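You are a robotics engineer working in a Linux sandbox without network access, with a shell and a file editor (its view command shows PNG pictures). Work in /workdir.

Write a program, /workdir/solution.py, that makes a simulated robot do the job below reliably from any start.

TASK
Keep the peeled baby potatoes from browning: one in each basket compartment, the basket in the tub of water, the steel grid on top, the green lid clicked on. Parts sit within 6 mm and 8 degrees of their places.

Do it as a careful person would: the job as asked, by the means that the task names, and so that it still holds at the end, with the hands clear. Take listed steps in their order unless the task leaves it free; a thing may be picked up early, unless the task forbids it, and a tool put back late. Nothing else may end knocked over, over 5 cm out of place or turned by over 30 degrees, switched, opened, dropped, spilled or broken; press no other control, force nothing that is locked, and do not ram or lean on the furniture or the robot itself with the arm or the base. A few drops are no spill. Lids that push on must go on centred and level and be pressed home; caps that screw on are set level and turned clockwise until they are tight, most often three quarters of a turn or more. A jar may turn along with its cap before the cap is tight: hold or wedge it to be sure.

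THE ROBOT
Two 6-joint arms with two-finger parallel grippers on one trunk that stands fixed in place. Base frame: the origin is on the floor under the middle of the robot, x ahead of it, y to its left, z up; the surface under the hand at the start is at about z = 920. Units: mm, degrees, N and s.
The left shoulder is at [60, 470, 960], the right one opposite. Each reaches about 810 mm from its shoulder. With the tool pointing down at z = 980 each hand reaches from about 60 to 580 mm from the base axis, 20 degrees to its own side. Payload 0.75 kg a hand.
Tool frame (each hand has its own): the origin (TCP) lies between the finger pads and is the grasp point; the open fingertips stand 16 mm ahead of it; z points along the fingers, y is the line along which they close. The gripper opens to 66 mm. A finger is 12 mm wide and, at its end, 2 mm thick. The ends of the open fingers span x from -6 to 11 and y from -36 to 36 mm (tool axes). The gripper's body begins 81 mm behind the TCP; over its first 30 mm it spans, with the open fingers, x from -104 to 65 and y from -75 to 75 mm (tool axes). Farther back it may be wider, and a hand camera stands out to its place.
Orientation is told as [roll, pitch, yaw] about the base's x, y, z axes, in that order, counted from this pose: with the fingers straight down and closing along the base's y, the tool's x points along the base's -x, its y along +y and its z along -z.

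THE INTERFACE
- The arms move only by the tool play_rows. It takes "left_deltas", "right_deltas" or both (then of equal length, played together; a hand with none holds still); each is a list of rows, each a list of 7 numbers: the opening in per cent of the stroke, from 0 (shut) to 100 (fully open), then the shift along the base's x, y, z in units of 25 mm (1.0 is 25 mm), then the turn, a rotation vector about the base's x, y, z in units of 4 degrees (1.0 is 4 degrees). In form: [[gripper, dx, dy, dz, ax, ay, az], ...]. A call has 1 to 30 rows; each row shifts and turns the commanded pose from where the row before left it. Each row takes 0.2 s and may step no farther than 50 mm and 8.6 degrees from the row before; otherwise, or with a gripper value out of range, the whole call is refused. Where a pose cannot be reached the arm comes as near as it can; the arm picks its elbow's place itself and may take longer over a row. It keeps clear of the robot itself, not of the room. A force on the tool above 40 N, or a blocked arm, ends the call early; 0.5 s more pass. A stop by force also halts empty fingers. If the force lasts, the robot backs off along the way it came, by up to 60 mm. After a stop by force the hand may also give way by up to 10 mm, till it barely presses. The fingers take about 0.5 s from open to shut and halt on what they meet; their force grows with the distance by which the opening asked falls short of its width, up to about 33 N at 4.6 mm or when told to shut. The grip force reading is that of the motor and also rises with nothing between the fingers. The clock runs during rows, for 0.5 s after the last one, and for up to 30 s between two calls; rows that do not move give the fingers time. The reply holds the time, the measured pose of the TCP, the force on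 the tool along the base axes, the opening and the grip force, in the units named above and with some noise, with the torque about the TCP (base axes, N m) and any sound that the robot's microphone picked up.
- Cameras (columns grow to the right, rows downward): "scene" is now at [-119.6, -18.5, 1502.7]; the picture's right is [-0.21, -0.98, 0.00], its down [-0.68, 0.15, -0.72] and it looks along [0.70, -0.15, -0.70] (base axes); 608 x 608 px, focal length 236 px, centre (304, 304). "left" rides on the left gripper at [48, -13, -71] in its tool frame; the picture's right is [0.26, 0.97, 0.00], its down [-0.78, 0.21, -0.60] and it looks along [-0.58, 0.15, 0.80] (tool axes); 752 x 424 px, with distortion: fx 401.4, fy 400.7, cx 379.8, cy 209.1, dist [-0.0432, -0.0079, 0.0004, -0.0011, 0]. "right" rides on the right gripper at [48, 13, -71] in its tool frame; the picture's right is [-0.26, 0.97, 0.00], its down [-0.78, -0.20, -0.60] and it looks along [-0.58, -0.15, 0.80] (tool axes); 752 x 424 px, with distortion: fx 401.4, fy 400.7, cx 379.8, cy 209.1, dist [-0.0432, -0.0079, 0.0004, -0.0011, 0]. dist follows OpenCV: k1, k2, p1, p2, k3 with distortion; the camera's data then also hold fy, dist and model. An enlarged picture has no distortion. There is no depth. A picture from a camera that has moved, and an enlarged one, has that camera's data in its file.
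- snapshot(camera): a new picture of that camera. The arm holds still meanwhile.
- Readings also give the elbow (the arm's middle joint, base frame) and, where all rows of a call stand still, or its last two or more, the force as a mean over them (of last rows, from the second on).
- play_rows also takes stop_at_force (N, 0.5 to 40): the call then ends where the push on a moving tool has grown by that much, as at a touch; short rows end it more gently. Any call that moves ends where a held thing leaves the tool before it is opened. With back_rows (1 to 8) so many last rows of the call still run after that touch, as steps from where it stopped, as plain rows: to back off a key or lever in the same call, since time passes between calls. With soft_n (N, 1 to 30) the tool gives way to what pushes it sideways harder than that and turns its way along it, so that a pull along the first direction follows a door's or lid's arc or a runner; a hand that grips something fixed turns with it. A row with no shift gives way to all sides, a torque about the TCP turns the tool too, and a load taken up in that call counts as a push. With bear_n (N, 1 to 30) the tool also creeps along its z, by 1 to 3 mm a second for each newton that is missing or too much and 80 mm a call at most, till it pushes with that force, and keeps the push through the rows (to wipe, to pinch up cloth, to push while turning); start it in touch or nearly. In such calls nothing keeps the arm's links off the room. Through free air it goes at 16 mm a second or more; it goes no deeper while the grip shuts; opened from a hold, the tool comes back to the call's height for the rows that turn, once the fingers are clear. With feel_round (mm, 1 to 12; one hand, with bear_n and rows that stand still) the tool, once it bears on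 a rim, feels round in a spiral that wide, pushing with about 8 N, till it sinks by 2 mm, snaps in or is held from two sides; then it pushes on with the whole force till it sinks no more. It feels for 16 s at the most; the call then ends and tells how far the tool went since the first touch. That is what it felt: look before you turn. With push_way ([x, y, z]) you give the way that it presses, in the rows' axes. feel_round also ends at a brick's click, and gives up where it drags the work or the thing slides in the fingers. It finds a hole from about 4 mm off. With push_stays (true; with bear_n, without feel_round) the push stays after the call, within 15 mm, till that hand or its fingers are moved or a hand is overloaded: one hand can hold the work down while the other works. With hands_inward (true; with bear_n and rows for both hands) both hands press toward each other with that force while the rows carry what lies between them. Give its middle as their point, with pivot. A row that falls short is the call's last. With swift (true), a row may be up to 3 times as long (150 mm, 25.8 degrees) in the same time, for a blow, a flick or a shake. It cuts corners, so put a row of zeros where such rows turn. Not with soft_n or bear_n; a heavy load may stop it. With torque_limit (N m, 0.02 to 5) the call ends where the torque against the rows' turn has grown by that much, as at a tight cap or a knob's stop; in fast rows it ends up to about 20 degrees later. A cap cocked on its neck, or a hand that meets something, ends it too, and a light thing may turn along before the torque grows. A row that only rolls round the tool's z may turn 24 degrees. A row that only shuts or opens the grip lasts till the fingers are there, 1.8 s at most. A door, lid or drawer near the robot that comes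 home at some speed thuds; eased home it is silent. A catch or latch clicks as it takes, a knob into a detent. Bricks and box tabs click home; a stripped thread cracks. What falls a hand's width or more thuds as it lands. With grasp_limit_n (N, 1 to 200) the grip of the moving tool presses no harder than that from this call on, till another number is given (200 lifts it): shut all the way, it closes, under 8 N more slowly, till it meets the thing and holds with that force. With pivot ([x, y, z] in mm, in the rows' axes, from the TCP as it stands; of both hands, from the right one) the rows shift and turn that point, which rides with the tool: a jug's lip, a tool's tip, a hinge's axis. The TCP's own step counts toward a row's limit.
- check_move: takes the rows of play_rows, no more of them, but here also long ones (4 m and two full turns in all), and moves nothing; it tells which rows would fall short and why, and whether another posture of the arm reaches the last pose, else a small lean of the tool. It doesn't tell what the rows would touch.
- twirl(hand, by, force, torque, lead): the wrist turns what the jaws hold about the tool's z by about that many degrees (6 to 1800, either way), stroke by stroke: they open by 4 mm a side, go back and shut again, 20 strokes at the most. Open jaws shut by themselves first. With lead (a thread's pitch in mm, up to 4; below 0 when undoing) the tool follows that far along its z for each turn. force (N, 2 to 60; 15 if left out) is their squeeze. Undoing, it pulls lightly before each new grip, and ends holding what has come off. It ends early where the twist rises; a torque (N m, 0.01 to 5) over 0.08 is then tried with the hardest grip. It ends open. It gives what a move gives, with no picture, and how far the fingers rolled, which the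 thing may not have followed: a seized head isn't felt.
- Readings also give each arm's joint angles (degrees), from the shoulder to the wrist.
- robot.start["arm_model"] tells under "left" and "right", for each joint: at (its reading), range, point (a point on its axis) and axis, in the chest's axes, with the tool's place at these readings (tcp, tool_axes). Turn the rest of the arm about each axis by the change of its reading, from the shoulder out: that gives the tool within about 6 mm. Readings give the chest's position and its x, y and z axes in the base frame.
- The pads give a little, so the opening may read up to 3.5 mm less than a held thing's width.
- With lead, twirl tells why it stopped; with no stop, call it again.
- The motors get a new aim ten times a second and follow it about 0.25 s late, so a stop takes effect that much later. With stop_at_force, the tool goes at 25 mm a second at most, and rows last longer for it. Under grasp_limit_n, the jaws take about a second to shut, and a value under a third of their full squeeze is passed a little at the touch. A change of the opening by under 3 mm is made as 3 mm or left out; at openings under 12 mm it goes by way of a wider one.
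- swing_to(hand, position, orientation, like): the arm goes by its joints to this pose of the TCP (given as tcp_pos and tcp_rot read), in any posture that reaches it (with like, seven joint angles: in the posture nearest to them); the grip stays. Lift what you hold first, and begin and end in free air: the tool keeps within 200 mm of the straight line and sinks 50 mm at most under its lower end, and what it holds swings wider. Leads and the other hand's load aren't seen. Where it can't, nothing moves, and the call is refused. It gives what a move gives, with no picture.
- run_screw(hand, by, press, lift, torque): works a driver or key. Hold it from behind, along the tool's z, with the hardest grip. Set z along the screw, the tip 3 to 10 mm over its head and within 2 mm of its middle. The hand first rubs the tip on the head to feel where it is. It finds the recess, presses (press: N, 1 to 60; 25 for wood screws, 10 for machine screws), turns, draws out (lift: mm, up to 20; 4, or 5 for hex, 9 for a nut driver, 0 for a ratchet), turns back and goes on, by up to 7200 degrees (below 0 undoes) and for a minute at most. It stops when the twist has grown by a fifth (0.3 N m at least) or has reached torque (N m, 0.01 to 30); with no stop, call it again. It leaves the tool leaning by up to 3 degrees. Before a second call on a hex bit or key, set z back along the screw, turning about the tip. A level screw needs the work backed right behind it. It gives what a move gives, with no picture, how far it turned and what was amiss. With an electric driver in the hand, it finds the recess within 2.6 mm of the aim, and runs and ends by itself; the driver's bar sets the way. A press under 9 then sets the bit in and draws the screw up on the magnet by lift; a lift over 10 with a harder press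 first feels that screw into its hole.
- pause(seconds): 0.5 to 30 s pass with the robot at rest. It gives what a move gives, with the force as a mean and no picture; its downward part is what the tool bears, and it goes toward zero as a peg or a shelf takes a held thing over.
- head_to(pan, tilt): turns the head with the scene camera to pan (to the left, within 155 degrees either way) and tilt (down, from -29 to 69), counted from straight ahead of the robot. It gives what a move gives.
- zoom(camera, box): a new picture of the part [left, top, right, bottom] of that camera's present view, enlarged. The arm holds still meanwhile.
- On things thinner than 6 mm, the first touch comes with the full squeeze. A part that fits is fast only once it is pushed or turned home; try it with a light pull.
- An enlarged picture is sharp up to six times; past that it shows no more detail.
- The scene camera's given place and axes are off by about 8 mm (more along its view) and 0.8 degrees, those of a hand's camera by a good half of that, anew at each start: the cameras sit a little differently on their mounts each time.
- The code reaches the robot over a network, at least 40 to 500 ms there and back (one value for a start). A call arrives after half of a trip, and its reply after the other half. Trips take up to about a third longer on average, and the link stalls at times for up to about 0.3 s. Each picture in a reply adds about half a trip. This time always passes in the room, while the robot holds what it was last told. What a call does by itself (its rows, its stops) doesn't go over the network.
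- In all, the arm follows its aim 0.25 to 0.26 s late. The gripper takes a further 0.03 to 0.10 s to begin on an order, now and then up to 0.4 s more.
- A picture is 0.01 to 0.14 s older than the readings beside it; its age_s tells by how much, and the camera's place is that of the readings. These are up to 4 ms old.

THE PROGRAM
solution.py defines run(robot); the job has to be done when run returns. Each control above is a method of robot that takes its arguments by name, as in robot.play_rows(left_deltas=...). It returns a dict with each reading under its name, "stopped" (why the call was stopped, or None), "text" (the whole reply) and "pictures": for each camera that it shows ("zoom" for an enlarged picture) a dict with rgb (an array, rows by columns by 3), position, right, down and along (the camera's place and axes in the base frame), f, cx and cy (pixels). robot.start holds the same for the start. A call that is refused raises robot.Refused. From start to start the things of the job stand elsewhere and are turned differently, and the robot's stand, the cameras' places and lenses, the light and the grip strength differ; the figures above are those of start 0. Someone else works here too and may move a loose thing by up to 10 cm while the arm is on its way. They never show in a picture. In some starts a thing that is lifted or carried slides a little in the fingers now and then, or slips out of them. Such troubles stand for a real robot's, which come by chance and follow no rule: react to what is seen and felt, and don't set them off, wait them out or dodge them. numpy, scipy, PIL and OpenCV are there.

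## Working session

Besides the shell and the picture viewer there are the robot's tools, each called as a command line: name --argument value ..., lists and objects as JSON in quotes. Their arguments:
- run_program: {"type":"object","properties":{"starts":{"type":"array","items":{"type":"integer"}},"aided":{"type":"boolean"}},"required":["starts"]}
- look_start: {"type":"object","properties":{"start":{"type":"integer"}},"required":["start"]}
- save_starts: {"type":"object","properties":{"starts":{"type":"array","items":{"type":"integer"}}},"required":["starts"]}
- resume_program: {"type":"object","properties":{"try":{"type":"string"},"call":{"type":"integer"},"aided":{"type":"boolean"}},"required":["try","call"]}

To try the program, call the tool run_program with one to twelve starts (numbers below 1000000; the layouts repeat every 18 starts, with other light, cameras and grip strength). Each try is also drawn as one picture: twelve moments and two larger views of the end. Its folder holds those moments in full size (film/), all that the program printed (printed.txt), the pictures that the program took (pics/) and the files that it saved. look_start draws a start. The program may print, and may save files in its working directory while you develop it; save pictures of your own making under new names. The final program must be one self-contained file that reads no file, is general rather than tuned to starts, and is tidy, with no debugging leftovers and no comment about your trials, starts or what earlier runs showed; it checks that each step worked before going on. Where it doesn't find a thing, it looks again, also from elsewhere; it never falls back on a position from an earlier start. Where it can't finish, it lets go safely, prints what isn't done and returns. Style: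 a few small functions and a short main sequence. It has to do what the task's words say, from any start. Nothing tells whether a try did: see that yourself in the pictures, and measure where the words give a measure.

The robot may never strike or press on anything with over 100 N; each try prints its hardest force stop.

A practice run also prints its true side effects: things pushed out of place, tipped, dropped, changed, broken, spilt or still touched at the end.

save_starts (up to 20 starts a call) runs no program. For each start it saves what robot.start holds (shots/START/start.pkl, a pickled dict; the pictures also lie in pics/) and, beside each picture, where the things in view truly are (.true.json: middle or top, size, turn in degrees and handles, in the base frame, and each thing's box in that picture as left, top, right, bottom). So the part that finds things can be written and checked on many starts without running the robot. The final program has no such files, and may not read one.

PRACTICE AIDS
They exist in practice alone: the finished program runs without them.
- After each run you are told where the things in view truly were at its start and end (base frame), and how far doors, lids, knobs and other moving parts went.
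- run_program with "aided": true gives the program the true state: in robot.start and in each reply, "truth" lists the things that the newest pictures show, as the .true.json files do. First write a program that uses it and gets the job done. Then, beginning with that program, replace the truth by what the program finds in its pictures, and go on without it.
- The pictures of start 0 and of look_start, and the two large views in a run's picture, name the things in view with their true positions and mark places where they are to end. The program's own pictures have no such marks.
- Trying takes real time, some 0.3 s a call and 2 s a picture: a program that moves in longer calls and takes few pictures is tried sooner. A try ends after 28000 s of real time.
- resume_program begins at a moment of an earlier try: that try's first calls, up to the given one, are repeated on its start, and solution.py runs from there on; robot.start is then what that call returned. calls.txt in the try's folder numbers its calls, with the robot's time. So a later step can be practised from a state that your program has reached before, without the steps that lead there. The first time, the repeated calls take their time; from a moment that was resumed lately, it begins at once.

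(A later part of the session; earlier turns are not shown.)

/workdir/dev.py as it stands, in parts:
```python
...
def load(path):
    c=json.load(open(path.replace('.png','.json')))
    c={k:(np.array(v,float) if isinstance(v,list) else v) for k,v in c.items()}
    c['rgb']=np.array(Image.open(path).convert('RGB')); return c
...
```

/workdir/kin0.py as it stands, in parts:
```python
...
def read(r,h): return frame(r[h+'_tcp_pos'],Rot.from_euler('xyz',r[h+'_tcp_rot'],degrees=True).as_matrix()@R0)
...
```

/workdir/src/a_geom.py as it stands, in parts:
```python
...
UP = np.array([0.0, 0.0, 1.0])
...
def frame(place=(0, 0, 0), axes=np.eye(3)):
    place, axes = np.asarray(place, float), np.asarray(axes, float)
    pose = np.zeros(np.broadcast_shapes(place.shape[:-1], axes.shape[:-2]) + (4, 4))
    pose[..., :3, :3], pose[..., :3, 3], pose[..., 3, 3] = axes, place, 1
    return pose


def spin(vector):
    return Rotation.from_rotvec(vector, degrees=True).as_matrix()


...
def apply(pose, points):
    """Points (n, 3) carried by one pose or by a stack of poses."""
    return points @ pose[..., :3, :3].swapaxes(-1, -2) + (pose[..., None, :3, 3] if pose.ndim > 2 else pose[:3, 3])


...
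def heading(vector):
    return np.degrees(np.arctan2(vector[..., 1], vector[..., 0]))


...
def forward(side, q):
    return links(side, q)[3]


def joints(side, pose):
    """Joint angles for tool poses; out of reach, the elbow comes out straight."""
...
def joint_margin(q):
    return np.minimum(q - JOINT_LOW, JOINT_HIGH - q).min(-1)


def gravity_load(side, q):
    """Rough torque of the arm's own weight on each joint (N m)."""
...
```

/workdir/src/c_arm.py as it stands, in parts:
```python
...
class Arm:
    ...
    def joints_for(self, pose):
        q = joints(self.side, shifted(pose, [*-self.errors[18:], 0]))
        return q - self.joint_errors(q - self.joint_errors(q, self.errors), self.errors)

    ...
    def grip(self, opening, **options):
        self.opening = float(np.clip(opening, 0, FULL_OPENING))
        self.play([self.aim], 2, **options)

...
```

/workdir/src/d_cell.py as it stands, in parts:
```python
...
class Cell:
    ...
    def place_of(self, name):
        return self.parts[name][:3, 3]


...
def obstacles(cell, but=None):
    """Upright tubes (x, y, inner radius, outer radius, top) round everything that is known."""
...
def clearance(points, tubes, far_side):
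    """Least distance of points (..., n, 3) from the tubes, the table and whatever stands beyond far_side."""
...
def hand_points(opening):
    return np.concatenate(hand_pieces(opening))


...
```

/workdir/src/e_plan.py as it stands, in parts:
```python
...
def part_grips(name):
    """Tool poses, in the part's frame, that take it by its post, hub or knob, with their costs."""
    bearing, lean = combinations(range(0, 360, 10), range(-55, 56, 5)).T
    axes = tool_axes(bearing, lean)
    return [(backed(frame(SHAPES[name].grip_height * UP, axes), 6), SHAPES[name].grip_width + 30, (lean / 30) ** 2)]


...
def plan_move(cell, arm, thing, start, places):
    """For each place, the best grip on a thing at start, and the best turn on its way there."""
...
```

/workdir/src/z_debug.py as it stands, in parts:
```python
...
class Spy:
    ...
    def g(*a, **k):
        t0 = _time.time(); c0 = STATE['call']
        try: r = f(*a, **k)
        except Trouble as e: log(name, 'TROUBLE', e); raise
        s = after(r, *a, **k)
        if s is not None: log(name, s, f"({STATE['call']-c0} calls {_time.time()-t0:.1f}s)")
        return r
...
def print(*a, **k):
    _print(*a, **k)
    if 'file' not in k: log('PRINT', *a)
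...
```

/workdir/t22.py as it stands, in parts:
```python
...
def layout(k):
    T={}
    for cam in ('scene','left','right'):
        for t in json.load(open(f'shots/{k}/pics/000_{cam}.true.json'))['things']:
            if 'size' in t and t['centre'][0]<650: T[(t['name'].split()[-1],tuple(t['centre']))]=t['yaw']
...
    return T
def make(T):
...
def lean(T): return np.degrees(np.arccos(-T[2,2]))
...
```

```bash
cd /workdir; cat t22.py; grep -h -E "plan_step|resting" runs/011_start77/log.txt | cut -c1-200; for r in runs/011_*; do echo $r; grep -h -E "plan_step" $r/log.txt | grep -v "end None" | cut -c1-160; done
```

```text
# offline planner test on all layouts
exec(''.join(open(f'src/{n}.py').read() for n in ('a_geom','b_vision','c_arm','d_cell','e_plan','f_job')))
import pickle,time,json,sys
np.set_printoptions(precision=0,suppress=True,linewidth=200)
class R: start=pickle.load(open('shots/0/start.pkl','rb'))
def layout(k):
    T={}
    for cam in ('scene','left','right'):
        for t in json.load(open(f'shots/{k}/pics/000_{cam}.true.json'))['things']:
            if 'size' in t and t['centre'][0]<650: T[(t['name'].split()[-1],tuple(t['centre']))]=t['yaw']
    if k==1: T[('potato',(529,-241,936))]=115; T[('board',(322,30,924))]=-90
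    if k==17: T[('potato',(515,-47,936))]=float(sys.argv[2]) if len(sys.argv)>2 else 115
    return T
def make(T):
    cell=Cell(R)
    cell.parts={n:frame([c[0],c[1],920],about(2,(y+45)%90-45)) for (n,c),y in T.items() if n in SHAPES}
    cell.potatoes=[Potato(frame([c[0],c[1],941 if c[0]<500 else 937],about(2,y)),None,1) for (n,c),y in T.items() if n=='potato']
    (c,y),=[(c,y) for (n,c),y in T.items() if n=='board']
    pic=dict(rgb=np.full((900,900,3),40,np.uint8),position=[400,0,1920],right=[0,-1,0],down=[-1,0,0],along=[0,0,-1],f=1000,cx=450,cy=450)
    v=View(pic,picture_pose(pic))
    cv2.fillConvexPoly(pic['rgb'],v.project(apply(frame([c[0],c[1],928],about(2,y)),np.array([[150,31,0],[150,-31,0],[-150,-31,0],[-150,31,0.]]))).round().astype(np.int32),(180,180,180))
    v=View(pic,picture_pose(pic)); cell.zoom=lambda *a:v
    return cell
def lean(T): return np.degrees(np.arccos(-T[2,2]))
def sim(T,parts=True):
    cell=make(T); free=[0,1,2,3]; out=[]
    for _ in range(9):
        if not free: break
        best=(NO_PLAN,None)
        for p in sorted(cell.potatoes,key=lambda p:norm(p.pose[:3,3]-cell.place_of('basket'))):
            best=min(best,(plan_fetch(cell,p,free),p),key=lambda x:x[0].cost)
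            if best[0].cost<5: break
        plan,p=best
        if p is None: out.append(f'FAIL {[q.pose[:2,3] for q in cell.potatoes]} free {free}'); break
        cell.potatoes=[q for q in cell.potatoes if q is not p]
        if plan.end is None:
            d=plan_drop(cell,plan.arm,inverse(plan.grip),free); at=(d.grip@inverse(plan.grip))[:3,3]
            free.remove(int(heading(at)%360//90)); out.append(f'{plan.arm.side[0]}{plan.cost:.0f}')
        else:
            cell.potatoes.append(Potato(plan.end,None,1)); out.append(f'{plan.arm.side[0]}{plan.cost:.0f}>{plan.end[:3,3]}')
    cell.potatoes=[]
    for name in ('basket','grid','lid') if parts else ():
        seat=cell.place_of('tub')+SEATS[name]*UP; out.append('|')
        for _ in range(3):
            plan=plan_step(cell,name,cell.parts[name],lambda arm,start:plan_move(cell,arm,name,start,[seat])[0])
            if plan.cost==np.inf: out.append('FAIL '+name); cell.parts[name]=frame(seat); break
            cell.parts[name]=plan.end; done=norm(plan.end[:3,3]-seat)<1
            out.append(f'{plan.arm.side[0]}{plan.cost:.0f}/L{lean(plan.grip):.0f}{"u" if plan.grip[2,0]<-0.01 else "t"}'+('' if done else f'>{plan.end[:3,3]}'))
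            if done: break
    if parts:
        plan=cheapest(plan_press(cell,a) for a in cell.arms.values()); out.append(f'| press {plan.arm.side[0]} L{lean(plan.grip):.0f}')
    return out
if __name__=='__main__':
  for k in eval(sys.argv[1]):
    t=time.time(); print(k,*sim(layout(k)),f'{time.time()-t:.0f}s',flush=True)
[47 104s] plan_step cost 0.1 left [ 2.7 -0.   7.5] lean 20 to 180 x -0 open 62 end None (0 calls 0.4s)
[82 147s] plan_step cost 0.0 left [0. 0. 8.] lean 0 to 0 x -0 open 62 end None (0 calls 0.3s)
[119 198s] plan_step cost 0.0 left [0. 0. 8.] lean 0 to 0 x 180 open 62 end None (0 calls 0.4s)
[156 252s] plan_step cost 4.6 left [3.5 2.1 6.9] lean 31 to -148 x 20 open 52 end None (0 calls 0.4s)
[198 307s] resting_places [array([355.6, 161.6, 928. ]), array([355.6, 191.6, 928. ]), array([355.6, 221.6, 928. ])] (1 calls 1.3s)
[198 307s] plan_step cost 13.2 left [ 0.  0. 80.] lean 0 to 0 x 170 open 44 end [355.6 161.6 928. ] tilt 0.0 yaw -7 (1 calls 2.5s)
[250 370s] resting_places [array([355.6, 261.6, 928.1]), array([355.6, 291.6, 928.1])] (1 calls 1.3s)
[250 370s] plan_step cost 9.6 right [-0.9 -4.8 77.4] lean 55 to 80 x 80 open 44 end [440.6  11.6 926. ] tilt 0.0 yaw -7 (1 calls 2.1s)
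[292 421s] resting_places [array([355.6, 161.5, 928. ]), array([355.6, 191.5, 928. ]), array([355.6, 221.5, 928. ])] (1 calls 1.2s)
[292 421s] plan_step cost 13.3 left [ 0.  0. 80.] lean 0 to 0 x 160 open 44 end [355.6 161.5 928. ] tilt 0.0 yaw -6 (1 calls 2.4s)
[351 491s] resting_places [array([355.7, 261.7, 928. ]), array([355.7, 291.7, 928. ])] (1 calls 1.6s)
[351 491s] plan_step cost 9.6 right [-0.9 -4.8 77.4] lean 55 to 80 x 80 open 44 end [440.7  11.7 926. ] tilt 0.0 yaw -6 (1 calls 2.3s)
[395 546s] resting_places [array([355.7, 161.7, 928. ]), array([355.7, 191.7, 928. ]), array([355.7, 221.7, 928. ])] (1 calls 1.1s)
[395 546s] plan_step cost 13.6 left [ 0.  0. 80.] lean 0 to 0 x 100 open 44 end [355.7 161.7 928. ] tilt 0.0 yaw 36 (1 calls 1.9s)
[453 613s] resting_places [array([360.7, 261.7, 928. ]), array([355.7, 291.7, 928. ])] (1 calls 1.1s)
[453 613s] plan_step none (1 calls 1.8s)
[459 613s] resting_places [array([360.7, 261.7, 928. ]), array([355.7, 291.7, 928. ])] (1 calls 1.1s)
[459 613s] plan_step none (1 calls 1.7s)
[465 613s] resting_places [array([360.8, 261.7, 928. ]), array([355.8, 291.7, 928. ])] (1 calls 1.7s)
[465 613s] plan_step cost 9.6 right [-4.6 -1.7 77.4] lean 55 to 20 x 20 open 44 end [440.8  11.7 926. ] tilt 0.0 yaw 20 (1 calls 2.4s)
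[555 723s] plan_step cost 1.9 left [-2.3  1.9 24.2] lean 30 to -40 x 140 open 56 end [424.7  -1.1 975.6] tilt 0.0 yaw 0 (0 calls 0.1s)
[621 800s] plan_step cost 1.0 right [-1.9 -2.3 30.2] lean 30 to 50 x -130 open 62 end [ 428.8    0.3 1013. ] tilt 0.0 yaw 0 (0 calls 0.2s)
runs/011_start72
[198 324s] plan_step cost 4.2 left [-0.5  1.5 79.8] lean 15 to -70 x 110 open 44 end [308.4 -28.2 928. ] tilt 0.0 yaw 2 (1 calls 2.7s)
[244 386s] plan_step cost 0.2 right [-1.3 -0.8 79.8] lean 15 to 30 x -150 open 44 end [ 388.5 -198.2  926. ] tilt 0.0 yaw 3 (0 calls 0.3s)
[309 463s] plan_step cost 1.7 right [-2.2 -1.3 24.4] lean 25 to 30 x -150 open 56 end [ 387.1 -197.4  975.6] tilt 0.0 yaw -0 (0 calls 0.3s)
[362 529s] plan_step cost 0.0 right [ 0.  0. 31.] lean 0 to 0 x 60 open 62 end [ 388.5 -198.1 1013. ] tilt 0.0 yaw -0 (0 calls 0.4s)
runs/011_start73
[243 470s] plan_step cost 9.5 right [-0.7 -0.2  8. ] lean 5 to 20 x -160 open 52 end [310.6 -29.2 945. ] tilt 0.0 yaw 104 (1 calls 5.7s)
[333 617s] plan_step cost 3.6 right [-3.5 -3.  77.9] lean 50 to 40 x 40 open 44 end [ 386.4 -236.8  926. ] tilt 0.0 yaw -30 (0 calls 0.1s)
[401 711s] plan_step cost 0.8 right [-1.  -1.2 24.8] lean 15 to 50 x -130 open 56 end [ 386.8 -238.1  975.6] tilt 0.0 yaw -0 (0 calls 0.2s)
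[458 785s] plan_step cost 0.0 right [ 0.  0. 31.] lean 0 to 0 x -30 open 62 end [ 386.6 -236.9 1013. ] tilt 0.0 yaw 0 (0 calls 0.2s)
runs/011_start74
[200 325s] plan_step cost 5.6 left [-0.8  1.3 79.8] lean 15 to -60 x 120 open 44 end [357.6  68.9 928. ] tilt 0.0 yaw 4 (1 calls 2.3s)
[259 397s] plan_step cost 1.6 right [-1.7 -3.  78.9] lean 35 to 60 x -120 open 44 end [442.6 -81.1 926. ] tilt 0.0 yaw 4 (0 calls 0.2s)
[330 479s] plan_step cost 4.1 left [-0.7  4.2 23.2] lean 45 to -80 x -80 open 56 end [440.5 -81.5 975.6] tilt 0.0 yaw 15 (0 calls 0.1s)
[391 552s] plan_step cost 0.2 right [-0.8 -1.3 30.8] lean 15 to 60 x -120 open 62 end [ 442.7  -81.  1013. ] tilt 0.0 yaw -0 (0 calls 0.2s)
runs/011_start76
[152 300s] plan_step cost 14.8 right [-2.6  3.4  6.8] lean 32 to -53 x 150 open 62 end [413.9  89.9 945.1] tilt 0.0 yaw 99 (1 calls 4.1s)
[243 448s] plan_step cost 7.9 left [-1.5  0.3 79.8] lean 15 to -10 x 170 open 44 end [414.  109.8 928.1] tilt 0.0 yaw -13 (1 calls 2.8s)
[293 527s] plan_step cost 3.8 right [-0.  -4.9 77.4] lean 55 to 90 x 90 open 44 end [498.9 -40.2 926. ] tilt 0.0 yaw -13 (0 calls 0.1s)
[359 624s] plan_step cost 3.4 left [-2.7  3.3 23.2] lean 45 to -50 x -50 open 56 end [491.4 -52.5 975.6] tilt 0.0 yaw -15 (0 calls 0.1s)
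[375 651s] plan_step cost 3.5 left [-2.7  3.3 23.2] lean 45 to -50 x -50 open 56 end [491.4 -52.5 975.6] tilt 0.0 yaw -15 (0 calls 0.1s)
[454 768s] plan_step cost 1.0 right [-1.9 -2.3 30.2] lean 30 to 50 x -130 open 62 end [ 491.1  -50.4 1013. ] tilt 0.0 yaw 0 (0 calls 0.1s)
runs/011_start77
[198 307s] plan_step cost 13.2 left [ 0.  0. 80.] lean 0 to 0 x 170 open 44 end [355.6 161.6 928. ] tilt 0.0 yaw -7 (1 calls 2.5s)
[250 370s] plan_step cost 9.6 right [-0.9 -4.8 77.4] lean 55 to 80 x 80 open 44 end [440.6  11.6 926. ] tilt 0.0 yaw -7 (1 calls 2.1s)
[292 421s] plan_step cost 13.3 left [ 0.  0. 80.] lean 0 to 0 x 160 open 44 end [355.6 161.5 928. ] tilt 0.0 yaw -6 (1 calls 2.4s)
[351 491s] plan_step cost 9.6 right [-0.9 -4.8 77.4] lean 55 to 80 x 80 open 44 end [440.7  11.7 926. ] tilt 0.0 yaw -6 (1 calls 2.3s)
[395 546s] plan_step cost 13.6 left [ 0.  0. 80.] lean 0 to 0 x 100 open 44 end [355.7 161.7 928. ] tilt 0.0 yaw 36 (1 calls 1.9s)
[453 613s] plan_step none (1 calls 1.8s)
[459 613s] plan_step none (1 calls 1.7s)
[465 613s] plan_step cost 9.6 right [-4.6 -1.7 77.4] lean 55 to 20 x 20 open 44 end [440.8  11.7 926. ] tilt 0.0 yaw 20 (1 calls 2.4s)
[555 723s] plan_step cost 1.9 left [-2.3  1.9 24.2] lean 30 to -40 x 140 open 56 end [424.7  -1.1 975.6] tilt 0.0 yaw 0 (0 calls 0.1s)
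[621 800s] plan_step cost 1.0 right [-1.9 -2.3 30.2] lean 30 to 50 x -130 open 62 end [ 428.8    0.3 1013. ] tilt 0.0 yaw 0 (0 calls 0.2s)
runs/011_start78
[192 323s] plan_step cost 2.7 right [-3.3 -2.7 78.2] lean 45 to 40 x 40 open 44 end [ 385.3 -246.7  926. ] tilt 0.0 yaw -28 (0 calls 0.2s)
[259 415s] plan_step cost 1.2 right [-1.  -1.2 24.8] lean 15 to 50 x -130 open 56 end [ 385.9 -246.4  975.6] tilt 0.0 yaw 0 (0 calls 0.2s)
[313 485s] plan_step cost 0.0 right [ 0.  0. 31.] lean 0 to 0 x -30 open 62 end [ 385.5 -246.8 1013. ] tilt 0.0 yaw 0 (0 calls 0.2s)
runs/011_start80
[207 326s] plan_step cost 6.4 left [ 0.  0. 80.] lean 0 to 0 x 160 open 44 end [311.2 107.9 928. ] tilt 0.0 yaw 1 (1 calls 3.7s)
[267 398s] plan_step cost 2.4 right [-1.3 -3.6 78.6] lean 40 to 70 x -110 open 44 end [391.1 -42.1 926. ] tilt 0.0 yaw 1 (0 calls 0.2s)
[344 486s] plan_step cost 2.3 left [-1.5  2.6 24.2] lean 30 to -60 x 120 open 56 end [391.1 -41.6 975.6] tilt 0.0 yaw -0 (0 calls 0.1s)
[408 561s] plan_step cost 0.3 right [-1.  -1.2 30.8] lean 15 to 50 x -130 open 62 end [ 391.2  -42.1 1013. ] tilt 0.0 yaw -0 (0 calls 0.2s)
runs/011_start83
[155 271s] plan_step cost 6.1 left [4.  0.  6.9] lean 30 to 180 x 180 open 62 end [352.8  31.8 945. ] tilt 0.0 yaw 156 (1 calls 5.3s)
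[241 403s] plan_step cost 4.4 left [-1.3  0.8 79.8] lean 15 to -30 x 150 open 44 end [352.8   1.8 928. ] tilt 0.0 yaw -4 (1 calls 3.4s)
[280 462s] plan_step cost 0.4 right [-0.8 -1.3 79.8] lean 15 to 60 x -120 open 44 end [ 437.8 -248.2  926. ] tilt 0.0 yaw -4 (0 calls 0.3s)
[334 534s] plan_step cost 1.8 right [-1.9 -1.6 24.4] lean 25 to 40 x -140 open 56 end [ 439.1 -247.7  975.6] tilt 0.0 yaw 0 (0 calls 0.1s)
[362 574s] plan_step cost 1.7 right [-1.9 -1.6 24.4] lean 25 to 40 x -140 open 56 end [ 439.  -247.8  975.6] tilt 0.0 yaw 0 (0 calls 0.2s)
[426 658s] plan_step cost 0.0 right [ 0.  0. 31.] lean 0 to 0 x 60 open 62 end [ 437.7 -248.1 1013. ] tilt 0.0 yaw -0 (0 calls 0.2s)
runs/011_start84
[199 338s] plan_step cost 6.5 left [-1.3  1.6 79.6] lean 20 to -50 x 130 open 44 end [418.3  63.7 928. ] tilt 0.0 yaw 5 (1 calls 2.7s)
[255 414s] plan_step cost 2.5 right [-1.5 -4.  78.2] lean 45 to 70 x 70 open 44 end [498.3 -86.3 926. ] tilt 0.0 yaw 5 (0 calls 0.2s)
[306 481s] plan_step cost 5.8 left [-2.4  0.9 24.4] lean 25 to -20 x -20 open 56 end [418.3  93.8 927.9] tilt 0.0 yaw 0 (1 calls 2.4s)
[342 539s] plan_step cost 1.8 right [-2.2 -2.6 23.9] lean 35 to 50 x -130 open 56 end [498.5 -85.4 975.6] tilt 0.0 yaw -0 (0 calls 0.2s)
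[398 613s] plan_step cost 0.7 right [-1.9 -1.6 30.4] lean 25 to 40 x -140 open 62 end [ 498.3  -86.2 1013. ] tilt 0.0 yaw 0 (0 calls 0.2s)
runs/011_start86
runs/011_start87
[197 388s] plan_step cost 4.5 left [-0.5  0.3 80. ] lean 5 to -30 x 150 open 44 end [306.7   3.6 928.1] tilt 0.0 yaw 1 (1 calls 3.6s)
[242 465s] plan_step cost 0.6 right [-1.  -1.8 79.6] lean 20 to 60 x -120 open 44 end [ 391.7 -156.4  926. ] tilt 0.0 yaw 1 (0 calls 0.5s)
[297 551s] plan_step cost 3.1 right [-4.2 -0.7 23.2] lean 45 to 10 x 10 open 56 end [ 391.5 -156.9  975.6] tilt 0.0 yaw 0 (0 calls 0.1s)
[353 642s] plan_step cost 0.0 right [ 0.  0. 31.] lean 0 to 0 x -30 open 62 end [ 391.8 -156.4 1013. ] tilt 0.0 yaw 0 (0 calls 0.4s)
runs/011_start89
[156 280s] plan_step cost 24.3 right [-8.7  3.7  7.3] lean 52 to -23 x 180 open 52 end [316.4 111.9 945.1] tilt 0.0 yaw 56 (1 calls 3.1s)
[243 406s] plan_step cost 6.3 left [ 0.  0. 80.] lean 0 to 0 x 130 open 44 end [314.8 122.6 928.1] tilt 0.0 yaw 1 (1 calls 2.8s)
[319 586s] plan_step cost 6.3 left [ 0.  0. 80.] lean 0 to 0 x 150 open 44 end [314.9 122.5 928.1] tilt 0.0 yaw -20 (1 calls 2.2s)
[341 613s] plan_step cost 6.3 left [ 0.  0. 80.] lean 0 to 0 x 150 open 44 end [314.9 122.5 928.1] tilt 0.0 yaw -20 (1 calls 2.3s)
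[367 644s] plan_step cost 6.3 left [ 0.  0. 80.] lean 0 to 0 x 150 open 44 end [314.9 122.5 928.1] tilt 0.0 yaw -20 (1 calls 2.4s)
[390 672s] plan_step cost 6.3 left [ 0.  0. 80.] lean 0 to 0 x 150 open 44 end [314.9 122.5 928.1] tilt 0.0 yaw -20 (1 calls 2.4s)
[415 703s] plan_step cost 6.3 left [ 0.  0. 80.] lean 0 to 0 x 150 open 44 end [314.8 122.5 928.1] tilt 0.0 yaw -20 (1 calls 3.0s)
[438 732s] plan_step cost 6.3 left [ 0.  0. 80.] lean 0 to 0 x 150 open 44 end [314.9 122.5 928.1] tilt 0.0 yaw -20 (1 calls 2.0s)
[461 760s] plan_step cost 6.3 left [ 0.  0. 80.] lean 0 to 0 x 150 open 44 end [314.9 122.5 928.1] tilt 0.0 yaw -20 (1 calls 2.2s)
[487 791s] plan_step cost 6.3 left [ 0.  0. 80.] lean 0 to 0 x 150 open 44 end [314.9 122.5 928.1] tilt 0.0 yaw -20 (1 calls 2.0s)
```

```bash
cd /workdir; cat > t28.py <<'E'
import sys; sys.argv=[sys.argv[0]]
exec(open('t22.py').read().split("if __name__")[0])
np.set_printoptions(precision=1)
for k in (5,8,4,2):
  T=layout(k); cell=make(T); cell.potatoes=[]
  seat=cell.place_of('tub')+6*UP
  for side in ('left',):
    arm=cell.arms[side]
    for start in (cell.parts['basket'],frame([355,161,928]),frame([355,260,928])):
        p=plan_move(cell,arm,'basket',start,[seat])[0]
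        print(k,side,start[:3,3],seat,p.cost, None if p.arm is None else (lean(p.grip),p.grip[:3,2],p.grip[:3,0],heading(p.end[:,0])))
  # only the end
  grips,opening,costs=part_grips('basket')[0]
  arm=cell.arms['left']
  for dz in (3,40,110):
    poses=frame(seat+dz*UP)@grips
    q=arm.joints_for(poses); m=joint_margin(q)
    room=clearance(apply(poses,hand_points(32)),obstacles(cell,'basket'),poses[...,0,3]+85)
    ok=(m>0)&(room>0)
    print(dz,ok.sum(),[(int(lean(g)),int(heading(g[:3,2])),'t' if g[2,0]>0 else 'u',round(float(a)),round(float(b))) for g,a,b in zip(grips[ok],m[ok],room[ok]) if a>3][:30])
E
python3 t28.py
```

```text
5 left [507. 364. 920.] [445.  10. 926.] inf None
5 left [355. 161. 928.] [445.  10. 926.] inf None
5 left [355. 260. 928.] [445.  10. 926.] inf None
3 151 [(25, 0, 'u', 6, 21), (29, 0, 'u', 15, 13), (35, 0, 'u', 22, 12), (40, 0, 'u', 27, 8), (45, 0, 'u', 30, 6), (35, 10, 'u', 10, 12), (40, 9, 'u', 16, 8), (45, 10, 'u', 21, 6), (25, -100, 't', 6, 2), (54, -90, 't', 36, 7), (50, -90, 't', 37, 10), (45, -90, 't', 35, 10), (40, -90, 't', 34, 10), (35, -90, 't', 30, 10), (29, -90, 't', 23, 10), (25, -90, 't', 15, 10), (19, -90, 't', 3, 10), (54, -80, 't', 25, 7), (50, -80, 't', 28, 10), (45, -80, 't', 33, 15), (40, -80, 't', 37, 17), (35, -80, 't', 34, 16), (29, -80, 't', 29, 15), (25, -80, 't', 21, 14), (19, -80, 't', 10, 12), (54, -70, 't', 14, 7), (50, -70, 't', 19, 10), (45, -70, 't', 25, 15), (40, -70, 't', 26, 19), (35, -70, 't', 21, 21)]
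40 158 [(35, 0, 'u', 12, 36), (40, 0, 'u', 19, 33), (45, 0, 'u', 25, 25), (50, 0, 'u', 30, 16), (54, 0, 'u', 33, 14), (40, 9, 'u', 4, 33), (45, 10, 'u', 12, 25), (50, 10, 'u', 17, 16), (54, 10, 'u', 22, 14), (45, -110, 't', 12, 2), (40, -110, 't', 5, 3), (45, -100, 't', 25, 6), (40, -100, 't', 19, 12), (35, -100, 't', 12, 17), (54, -90, 't', 39, 10), (50, -90, 't', 38, 10), (45, -90, 't', 35, 10), (40, -90, 't', 29, 13), (35, -90, 't', 22, 19), (29, -90, 't', 13, 24), (54, -80, 't', 29, 22), (50, -80, 't', 33, 21), (45, -80, 't', 38, 22), (40, -80, 't', 35, 22), (35, -80, 't', 28, 22), (29, -80, 't', 20, 25), (25, -80, 't', 10, 30), (54, -70, 't', 18, 32), (50, -70, 't', 24, 32), (45, -70, 't', 28, 32)]
110 102 [(45, 0, 'u', 3, 70), (50, 0, 'u', 13, 69), (54, 0, 'u', 20, 69), (54, -100, 't', 20, 31), (50, -100, 't', 13, 32), (45, -100, 't', 3, 34), (54, -90, 't', 32, 46), (50, -90, 't', 26, 46), (45, -90, 't', 18, 49), (40, -90, 't', 8, 50), (54, -80, 't', 38, 51), (50, -80, 't', 34, 51), (45, -80, 't', 27, 52), (40, -80, 't', 18, 52), (35, -80, 't', 6, 54), (54, -70, 't', 28, 57), (50, -70, 't', 26, 56), (45, -70, 't', 21, 56), (40, -70, 't', 17, 55), (35, -70, 't', 14, 55), (54, -60, 't', 14, 60), (50, -60, 't', 9, 59), (45, -60, 't', 6, 59), (40, -60, 't', 4, 58), (54, -40, 't', 14, 61), (50, -40, 't', 10, 61), (45, -40, 't', 7, 62), (40, -40, 't', 4, 62), (54, -29, 't', 28, 62), (50, -29, 't', 26, 62)]
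8 left [455. 315. 920.] [395. -40. 926.] inf None
8 left [355. 161. 928.] [395. -40. 926.] inf None
8 left [355. 260. 928.] [395. -40. 926.] inf None
3 123 [(35, 0, 'u', 7, 12), (40, 0, 'u', 14, 8), (45, 0, 'u', 20, 6), (25, -100, 't', 4, 2), (54, -90, 't', 29, 7), (50, -90, 't', 32, 10), (45, -90, 't', 36, 10), (40, -90, 't', 34, 10), (35, -90, 't', 29, 10), (29, -90, 't', 22, 10), (25, -90, 't', 12, 10), (54, -80, 't', 18, 7), (50, -80, 't', 22, 10), (45, -80, 't', 28, 15), (40, -80, 't', 30, 17), (35, -80, 't', 25, 16), (29, -80, 't', 21, 15), (25, -80, 't', 18, 14), (19, -80, 't', 5, 12), (54, -70, 't', 8, 7), (50, -70, 't', 14, 10), (45, -70, 't', 20, 15), (40, -70, 't', 14, 19), (35, -70, 't', 11, 21), (29, -70, 't', 8, 22), (25, -70, 't', 6, 20), (19, -70, 't', 5, 17), (50, -50, 't', 10, 10), (45, -50, 't', 6, 15), (54, -40, 't', 11, 7)]
40 131 [(45, 0, 'u', 10, 25), (50, 0, 'u', 17, 16), (54, 0, 'u', 22, 14), (45, -110, 't', 16, 2), (40, -110, 't', 8, 3), (45, -100, 't', 27, 6), (40, -100, 't', 21, 12), (35, -100, 't', 13, 17), (54, -90, 't', 33, 10), (50, -90, 't', 37, 10), (45, -90, 't', 36, 10), (40, -90, 't', 29, 13), (35, -90, 't', 22, 19), (29, -90, 't', 12, 24), (54, -80, 't', 22, 22), (50, -80, 't', 27, 21), (45, -80, 't', 32, 22), (40, -80, 't', 26, 22), (35, -80, 't', 22, 22), (29, -80, 't', 18, 25), (25, -80, 't', 5, 30), (54, -70, 't', 13, 32), (50, -70, 't', 20, 32), (45, -70, 't', 16, 32), (40, -70, 't', 12, 31), (35, -70, 't', 9, 31), (29, -70, 't', 7, 32), (25, -70, 't', 5, 33), (54, -50, 't', 8, 32), (50, -50, 't', 7, 32)]
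110 83 [(54, -110, 't', 8, 8), (54, -100, 't', 24, 31), (50, -100, 't', 17, 32), (45, -100, 't', 7, 34), (54, -90, 't', 34, 46), (50, -90, 't', 27, 46), (45, -90, 't', 19, 49), (40, -90, 't', 9, 50), (54, -80, 't', 32, 51), (50, -80, 't', 29, 51), (45, -80, 't', 24, 52), (40, -80, 't', 17, 52), (35, -80, 't', 4, 54), (54, -70, 't', 20, 57), (50, -70, 't', 15, 56), (45, -70, 't', 11, 56), (40, -70, 't', 8, 55), (35, -70, 't', 6, 55), (54, -50, 't', 6, 61), (54, -40, 't', 26, 61), (50, -40, 't', 20, 61), (45, -40, 't', 16, 62), (40, -40, 't', 13, 62), (35, -40, 't', 8, 63), (54, -29, 't', 34, 62), (50, -29, 't', 32, 62), (45, -29, 't', 24, 63), (40, -29, 't', 15, 63), (54, -20, 't', 31, 62), (50, -20, 't', 24, 64)]
4 left [557. 339. 920.] [495. -40. 926.] inf None
4 left [355. 161. 928.] [495. -40. 926.] inf None
4 left [355. 260. 928.] [495. -40. 926.] inf None
3 54 [(54, -90, 't', 19, 7), (50, -90, 't', 12, 10), (54, -80, 't', 26, 7), (50, -80, 't', 24, 10), (45, -80, 't', 16, 15), (40, -80, 't', 5, 17), (54, -70, 't', 20, 7), (50, -70, 't', 27, 10), (45, -70, 't', 24, 15), (40, -70, 't', 14, 19), (54, -60, 't', 12, 7), (50, -60, 't', 14, 10), (45, -60, 't', 9, 15), (40, -60, 't', 6, 19), (35, -60, 't', 4, 21), (54, -40, 't', 11, 7), (50, -40, 't', 12, 10), (45, -40, 't', 8, 15), (40, -40, 't', 5, 19), (54, -29, 't', 19, 7), (50, -29, 't', 26, 10), (45, -29, 't', 24, 15), (40, -29, 't', 15, 19), (54, -20, 't', 27, 7), (50, -20, 't', 25, 10), (45, -20, 't', 17, 15), (40, -20, 't', 6, 19), (54, -9, 't', 21, 7), (50, -9, 't', 14, 10), (45, -9, 't', 4, 15)]
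40 56 [(54, -90, 't', 12, 10), (54, -80, 't', 24, 22), (50, -80, 't', 17, 21), (45, -80, 't', 6, 22), (54, -70, 't', 25, 32), (50, -70, 't', 25, 32), (45, -70, 't', 16, 32), (54, -60, 't', 17, 32), (50, -60, 't', 11, 32), (45, -60, 't', 7, 33), (40, -60, 't', 5, 35), (54, -40, 't', 15, 32), (50, -40, 't', 9, 32), (45, -40, 't', 6, 33), (40, -40, 't', 3, 35), (54, -29, 't', 24, 32), (50, -29, 't', 25, 32), (45, -29, 't', 16, 33), (40, -29, 't', 3, 35), (54, -20, 't', 25, 32), (50, -20, 't', 18, 32), (45, -20, 't', 7, 33), (54, -9, 't', 13, 32), (50, -9, 't', 3, 32), (54, -90, 'u', 12, 10), (45, -80, 'u', 6, 22), (50, -80, 'u', 17, 16), (54, -80, 'u', 24, 14), (45, -69, 'u', 16, 25), (50, -69, 'u', 25, 16)]
110 22 [(54, -80, 't', 4, 51), (54, -70, 't', 16, 57), (50, -70, 't', 3, 56), (54, -60, 't', 10, 60), (50, -60, 't', 6, 59), (54, -40, 't', 8, 61), (50, -40, 't', 5, 61), (54, -29, 't', 17, 62), (50, -29, 't', 5, 62), (54, -20, 't', 6, 62), (54, -80, 'u', 4, 51), (50, -69, 'u', 3, 57), (54, -69, 'u', 16, 56), (50, -59, 'u', 11, 60), (54, -59, 'u', 22, 61), (50, -50, 'u', 13, 61), (54, -50, 'u', 24, 61), (50, -40, 'u', 11, 61), (54, -40, 'u', 22, 61), (50, -30, 'u', 5, 62), (54, -30, 'u', 17, 62), (54, -19, 'u', 6, 64)]
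2 left [496. 252. 920.] [445. -90. 926.] inf None
2 left [355. 161. 928.] [445. -90. 926.] inf None
2 left [355. 260. 928.] [445. -90. 926.] inf None
3 42 [(54, -90, 't', 22, 7), (50, -90, 't', 14, 10), (45, -90, 't', 4, 10), (54, -80, 't', 26, 7), (50, -80, 't', 24, 10), (45, -80, 't', 16, 15), (40, -80, 't', 3, 17), (54, -70, 't', 16, 7), (50, -70, 't', 21, 10), (45, -70, 't', 15, 15), (40, -70, 't', 11, 19), (54, -60, 't', 4, 7), (54, -50, 't', 7, 7), (54, -40, 't', 17, 7), (50, -40, 't', 23, 10), (45, -40, 't', 17, 15), (40, -40, 't', 11, 19), (54, -29, 't', 26, 7), (50, -29, 't', 23, 10), (45, -29, 't', 15, 15), (54, -20, 't', 21, 7), (50, -20, 't', 13, 10), (54, -9, 't', 4, 7), (45, -90, 'u', 4, 6), (40, -80, 'u', 3, 8), (45, -80, 'u', 16, 6), (40, -70, 'u', 11, 8), (45, -69, 'u', 22, 6), (40, -59, 'u', 15, 8), (45, -59, 'u', 25, 6)]
40 43 [(54, -90, 't', 14, 10), (50, -90, 't', 4, 10), (54, -80, 't', 25, 22), (50, -80, 't', 17, 21), (45, -80, 't', 5, 22), (54, -70, 't', 22, 32), (50, -70, 't', 17, 32), (45, -70, 't', 12, 32), (54, -50, 't', 4, 32), (54, -40, 't', 22, 32), (50, -40, 't', 19, 32), (45, -40, 't', 13, 33), (54, -29, 't', 24, 32), (50, -29, 't', 16, 32), (45, -29, 't', 4, 33), (54, -20, 't', 13, 32), (50, -90, 'u', 4, 10), (54, -90, 'u', 14, 10), (45, -80, 'u', 5, 22), (50, -80, 'u', 17, 16), (54, -80, 'u', 25, 14), (45, -69, 'u', 13, 25), (50, -69, 'u', 23, 16), (54, -69, 'u', 22, 14), (45, -59, 'u', 17, 25), (50, -59, 'u', 26, 16), (54, -59, 'u', 16, 14), (45, -50, 'u', 17, 25), (50, -50, 'u', 26, 16), (54, -50, 'u', 17, 14)]
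110 15 [(54, -80, 't', 5, 51), (54, -70, 't', 15, 57), (54, -40, 't', 14, 61), (54, -29, 't', 4, 62), (54, -80, 'u', 5, 51), (54, -69, 'u', 15, 56), (50, -59, 'u', 6, 60), (54, -59, 'u', 18, 61), (50, -50, 'u', 6, 61), (54, -50, 'u', 18, 61), (54, -40, 'u', 14, 61), (54, -30, 'u', 4, 62)]
```

```bash
cd /workdir; cat > t29.py <<'E'
import pickle,sys,glob,numpy as np
exec(open('src/a_geom.py').read())
np.set_printoptions(precision=2,suppress=True,linewidth=200)
for r in sorted(glob.glob('runs/011_*')):
  S=pickle.load(open(r+'/servo.pkl','rb'))
  for side in ('left','right'):
    s=[x for x in S if x[0]==side]
    aim=np.array([x[1] for x in s]); q=np.array([x[2] for x in s])
    # cut at first stop
    dq=np.diff(q,axis=0); aim=aim[1:]; q=q[1:]
    G=gravity_load(side,q); d=np.sign(dq); use=(abs(dq)>0.4)&(abs(dq).max(1,keepdims=True)<15)
    def res(x):
        A=joints(side,nudge_all(forward(side,aim),x[:6]))
        a=x[6:12]; c=x[12:18]; e=x[18:24]
        return np.r_[((A-q-(-a*G+d*(c+e*abs(G))))[use]),x[:6]*.05,x[6:]*0.3]
    def nudge_all(P,st):
        return frame(P[:,:3,3]+st[:3],spin(st[3:])@P[:,:3,:3])
    f=least_squares(res,np.zeros(24),loss='soft_l1',f_scale=.3); x=f.x
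    print(r[-7:],side[0],'off',x[:6].round(1),'sag',x[7:11],'c',x[12:18],'e',x[19:23],'mad %.2f'%np.median(abs(f.fun)), 'G',abs(G).mean(0).round(1)[1:5])
E
python3 t29.py
```

```text
start72 l off [-0.9 -1.6 -8.4  1.   1.4 -0. ] sag [-0.1   0.28 -1.02 -4.35] c [ 0.08  1.25  0.16 -0.5   0.2   0.16] e [-0.06  0.06  1.81  0.05] mad 0.28 G [7.2 3.7 0.1 0.1]
start72 r off [-2.  -2.5  2.3 -0.   0.3 -0.1] sag [ 0.15  0.11 -0.51 -2.33] c [-0.33 -0.33 -0.35 -0.5  -0.15 -0.47] e [0.17 0.15 0.32 0.91] mad 0.21 G [5.9 3.7 0.1 0.2]
start73 l off [ 4.2 -7.  -1.  -0.   0.1 -0.4] sag [-0.07  0.72 -0.1  -3.83] c [0.01 1.03 0.76 0.62 0.17 0.11] e [-0.03 -0.11 -0.1  -0.08] mad 0.22 G [7.1 3.6 0.1 0.1]
start73 r off [-2.7 -0.6  1.5  0.5  1.  -0. ] sag [ 0.18  0.08 -0.1  -2.51] c [ 0.16  0.29 -0.06  0.5   0.16  0.13] e [ 0.08  0.1  -1.38 -0.15] mad 0.34 G [5.3 3.7 0.2 0.2]
start74 l off [2.1 2.1 5.3 0.4 0.4 0.5] sag [ 0.08  0.37  2.9  -3.15] c [0.14 0.06 1.72 0.85 0.37 0.31] e [ 0.12 -0.35 -4.07 -0.57] mad 0.38 G [6.9 3.7 0.1 0.2]
start74 r off [-0.9 -0.8  5.4  0.8  0.3  0.5] sag [0.17 0.09 0.25 1.07] c [0.11 0.51 0.11 0.11 0.39 0.12] e [ 0.05  0.07 -0.09 -0.67] mad 0.16 G [6.9 3.9 0.1 0.4]
start76 l off [ 1.7 -3.  -6.3  1.2  0.7 -0.5] sag [-0.04  0.32 -1.55 -0.92] c [ 0.07  1.43  1.18  0.23  0.2  -0.21] e [-0.07 -0.21 -3.04 -1.09] mad 0.36 G [7.2 3.7 0.1 0.2]
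start76 r off [-4.7 -4.8 11.8 -0.6  0.4  0.8] sag [ 0.19  0.36  0.27 -5.91] c [ 0.42 -0.9   0.84  0.88  0.11  0.4 ] e [ 0.22 -0.12  1.03  0.02] mad 0.32 G [7.5 3.9 0.2 0.3]
start77 l off [-3.9 -3.1 -1.9  0.1  1.1 -0.9] sag [ 0.09  0.07 -2.77 -0.75] c [0.79 1.01 2.45 0.15 0.2  0.09] e [-0.03 -0.57 -0.83 -0.09] mad 0.37 G [6.5 3.7 0.1 0.2]
start77 r off [-2.3  0.2  2.  -0.1 -0.1  0.3] sag [0.18 0.13 1.01 0.06] c [ 0.35 -0.57  0.1   0.05  0.17  0.06] e [ 0.18  0.12 -0.4  -0.03] mad 0.27 G [7.5 3.9 0.1 0.4]
start78 l off [-4.7 -1.2  5.7 -0.6  0.7 -0.2] sag [ 0.18  0.12 -1.35 -4.08] c [-0.39 -1.03  0.09  0.36  0.39  0.17] e [ 0.26  0.2   1.21 -0.39] mad 0.35 G [7.4 3.7 0.1 0.2]
start78 r off [-8.2 -4.6 -2.8 -0.8  1.6 -0.1] sag [ 0.35 -0.36 -1.3  -2.43] c [ 0.03  0.01  1.09 -0.06  0.04  0.02] e [ 0.14 -0.25  0.76 -0.06] mad 0.36 G [5.4 3.7 0.1 0.2]
start80 l off [-6.8  6.1 -3.7  1.1  1.8  0.2] sag [ 0.13 -0.14 -5.35 -3.1 ] c [0.37 0.48 1.48 0.35 0.35 0.43] e [ 0.04 -0.28  2.56 -0.4 ] mad 0.37 G [5.9 3.6 0.1 0.2]
start80 r off [-1.2 -0.2  1.1  0.6 -0.4  0.2] sag [ 0.2   0.05 -0.09  0.8 ] c [ 0.07 -0.45  1.39  0.07  0.15  0.15] e [ 0.19 -0.27 -0.24 -0.07] mad 0.15 G [6.8 3.9 0.1 0.4]
start83 l off [-5.5  0.6 -4.1  1.1  1.4 -0. ] sag [ 0.12 -0.02 -1.23 -4.28] c [ 0.1   0.59  1.24 -0.18  0.08  0.17] e [ 0.05 -0.23  1.06  0.3 ] mad 0.31 G [7.6 3.7 0.1 0.2]
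start83 r off [ 0.8 -0.8  1.5 -0.  -0.1  0. ] sag [ 0.15  0.16 -1.59  0.11] c [-0.02 -0.36  0.7  -0.21  0.29 -0.01] e [ 0.18 -0.07 -0.13 -0.34] mad 0.24 G [6.4 3.7 0.1 0.2]
start84 l off [-5.6  3.6 -1.2  0.7  1.6  0.3] sag [  0.14  -0.02 -10.49  -3.17] c [0.35 1.21 2.19 0.84 0.52 0.54] e [-0.04 -0.48 -5.68 -0.8 ] mad 0.44 G [7.1 3.7 0.1 0.2]
start84 r off [-5.4 -0.3  7.8  0.4  0.7  0.8] sag [ 0.18  0.13  4.37 -1.86] c [ 0.24 -0.71 -0.83 -0.15  0.    0.27] e [0.21 0.32 7.25 0.43] mad 0.27 G [7.3 3.9 0.1 0.4]
start86 l off [ 0.6 -7.   9.2 -0.8  0.1 -0.2] sag [ 0.1   0.51  0.15 -3.81] c [ 0.69 -0.57  0.07  0.29  0.27  0.17] e [ 0.2   0.15 -0.05 -0.16] mad 0.20 G [4.3 3.7 0.1 0.2]
start86 r off [0. 0. 0. 0. 0. 0.] sag [0. 0. 0. 0.] c [0. 0. 0. 0. 0. 0.] e [0. 0. 0. 0.] mad 0.00 G [3.3 3.8 0.  0.3]
start87 l off [-11.7  12.4 -10.    2.3   3.4   0. ] sag [ 0.07 -0.71 -7.45 -5.9 ] c [0.17 1.13 1.72 1.04 0.43 0.24] e [-0.08 -0.41  0.61 -0.76] mad 0.42 G [6.5 3.6 0.1 0.1]
start87 r off [-3.4 -5.4 -5.  -1.1  2.4 -1.3] sag [ 0.12 -0.05 -3.82 -4.33] c [ 0.06 -0.09  0.15  0.03  0.13 -0.07] e [ 0.14  0.   -0.17  0.24] mad 0.33 G [6.2 3.7 0.1 0.2]
start89 l off [-8.6  1.3 -7.   1.1  2.5  0.1] sag [ 0.12 -0.31  3.23 -8.69] c [0.25 0.74 1.7  0.2  0.24 0.07] e [-0.01 -0.38 -0.6  -0.37] mad 0.27 G [5.6 3.6 0.1 0.1]
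start89 r off [-0.6 -0.5 11.1  0.9 -0.3  1.4] sag [0.17 0.21 0.92 0.73] c [ 0.06 -0.08  0.25  0.14  0.16 -0.67] e [ 0.12  0.   -0.73  0.15] mad 0.10 G [6.6 3.8 0.3 0.2]
```

```bash
cd /workdir; cat > t30.py <<'E'
import pickle,sys,glob,numpy as np
exec(open('src/a_geom.py').read())
np.set_printoptions(precision=2,suppress=True,linewidth=200)
D={j:[] for j in range(6)}
for r in sorted(glob.glob('runs/011_*')+glob.glob('runs/009_*')):
  try: S=pickle.load(open(r+'/servo.pkl','rb'))
  except Exception: continue
  for side in ('left','right'):
    s=[x for x in S if x[0]==side]
    aim=np.array([x[1] for x in s]); q=np.array([x[2] for x in s])
    dq=np.diff(q,axis=0); aim=aim[1:]; q=q[1:]; G=gravity_load(side,q); lead=aim-q
    P=forward(side,q)[:,:3,3]
    for j in range(6):
        m=np.flatnonzero(abs(dq[:,j])>0.2)
        for a,b in zip(m[:-1],m[1:]):
            if dq[a,j]*dq[b,j]<0 and abs(q[a]-q[b]).max()<5 and abs(dq[a]).max()<8 and abs(dq[b]).max()<8:
                D[j].append((abs(G[b,1]),(lead[b,j]-lead[a,j])*np.sign(dq[b,j]),abs(dq[b,j]),q[b,2],hash(r+side)%1000))
for j in range(6):
    d=np.array(D[j]); print('joint',j,len(d))
    for lo,hi in ((0,5),(5,6),(6,7),(7,8),(8,9),(9,12)):
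        k=(d[:,0]>=lo)&(d[:,0]<hi)
        if k.sum()>3: print('  G',lo,hi,k.sum(),np.percentile(d[k,1],[10,25,50,75,90]))
d=np.array(D[1])
for h in set(d[:,4]):
    k=d[:,4]==h
    if k.sum()>6: print(int(h),k.sum(),np.percentile(d[k,1]/d[k,0],[25,50,75]))
E
python3 t30.py
```

```text
joint 0 80
  G 0 5 15 [-0.21 -0.14  0.12  0.27  0.42]
  G 5 6 9 [-0.12 -0.04  0.01  0.17  0.2 ]
  G 6 7 23 [-0.11  0.03  0.16  0.21  0.26]
  G 7 8 20 [0.07 0.09 0.21 0.31 0.37]
  G 8 9 12 [0.05 0.1  0.18 0.35 0.38]
joint 1 209
  G 0 5 36 [0.66 0.87 1.14 1.22 1.4 ]
  G 5 6 50 [1.05 1.19 1.4  1.48 1.58]
  G 6 7 43 [1.19 1.33 1.42 1.59 1.75]
  G 7 8 43 [0.87 1.21 1.56 1.83 2.  ]
  G 8 9 34 [0.05 0.59 1.63 1.86 2.02]
joint 2 638
  G 0 5 49 [0.41 0.58 0.75 0.91 0.98]
  G 5 6 80 [0.32 0.55 0.69 0.82 0.9 ]
  G 6 7 165 [0.2  0.44 0.66 0.91 1.06]
  G 7 8 195 [-0.17  0.21  0.5   0.81  1.06]
  G 8 9 128 [-0.3  -0.03  0.38  0.74  1.05]
  G 9 12 21 [-0.58 -0.09  0.27  0.97  1.25]
joint 3 469
  G 0 5 31 [-0.31 -0.21 -0.09  0.02  0.28]
  G 5 6 61 [-0.28 -0.15 -0.04  0.06  0.24]
  G 6 7 114 [-0.3  -0.16 -0.06  0.07  0.19]
  G 7 8 157 [-0.35 -0.22 -0.1   0.08  0.22]
  G 8 9 93 [-0.36 -0.22 -0.12  0.01  0.14]
  G 9 12 13 [-0.42 -0.36 -0.13 -0.06  0.12]
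joint 4 765
  G 0 5 46 [-0.24  0.08  0.31  0.45  0.64]
  G 5 6 91 [-0.1   0.02  0.25  0.42  0.56]
  G 6 7 182 [-0.18 -0.02  0.18  0.36  0.52]
  G 7 8 251 [-0.32 -0.17  0.09  0.34  0.53]
  G 8 9 172 [-0.48 -0.24 -0.04  0.29  0.47]
  G 9 12 23 [-0.38 -0.25 -0.06  0.11  0.47]
joint 5 610
  G 0 5 75 [-0.41 -0.25 -0.12  0.01  0.22]
  G 5 6 82 [-0.35 -0.18 -0.04  0.08  0.28]
  G 6 7 135 [-0.37 -0.21 -0.06  0.07  0.29]
  G 7 8 179 [-0.42 -0.2  -0.02  0.16  0.31]
  G 8 9 119 [-0.41 -0.2  -0.07  0.09  0.31]
  G 9 12 20 [-0.4  -0.37 -0.17  0.03  0.07]
780 10 [0.17 0.2  0.24]
558 7 [0.19 0.22 0.25]
176 11 [0.2  0.25 0.27]
177 7 [0.16 0.21 0.25]
321 7 [0.2  0.22 0.23]
852 8 [0.22 0.23 0.24]
84 9 [0.19 0.21 0.25]
731 8 [0.2  0.21 0.23]
98 8 [0.19 0.21 0.22]
366 7 [0.18 0.19 0.24]
242 7 [0.22 0.23 0.26]
626 13 [0.21 0.21 0.27]
890 7 [0.19 0.22 0.24]
```

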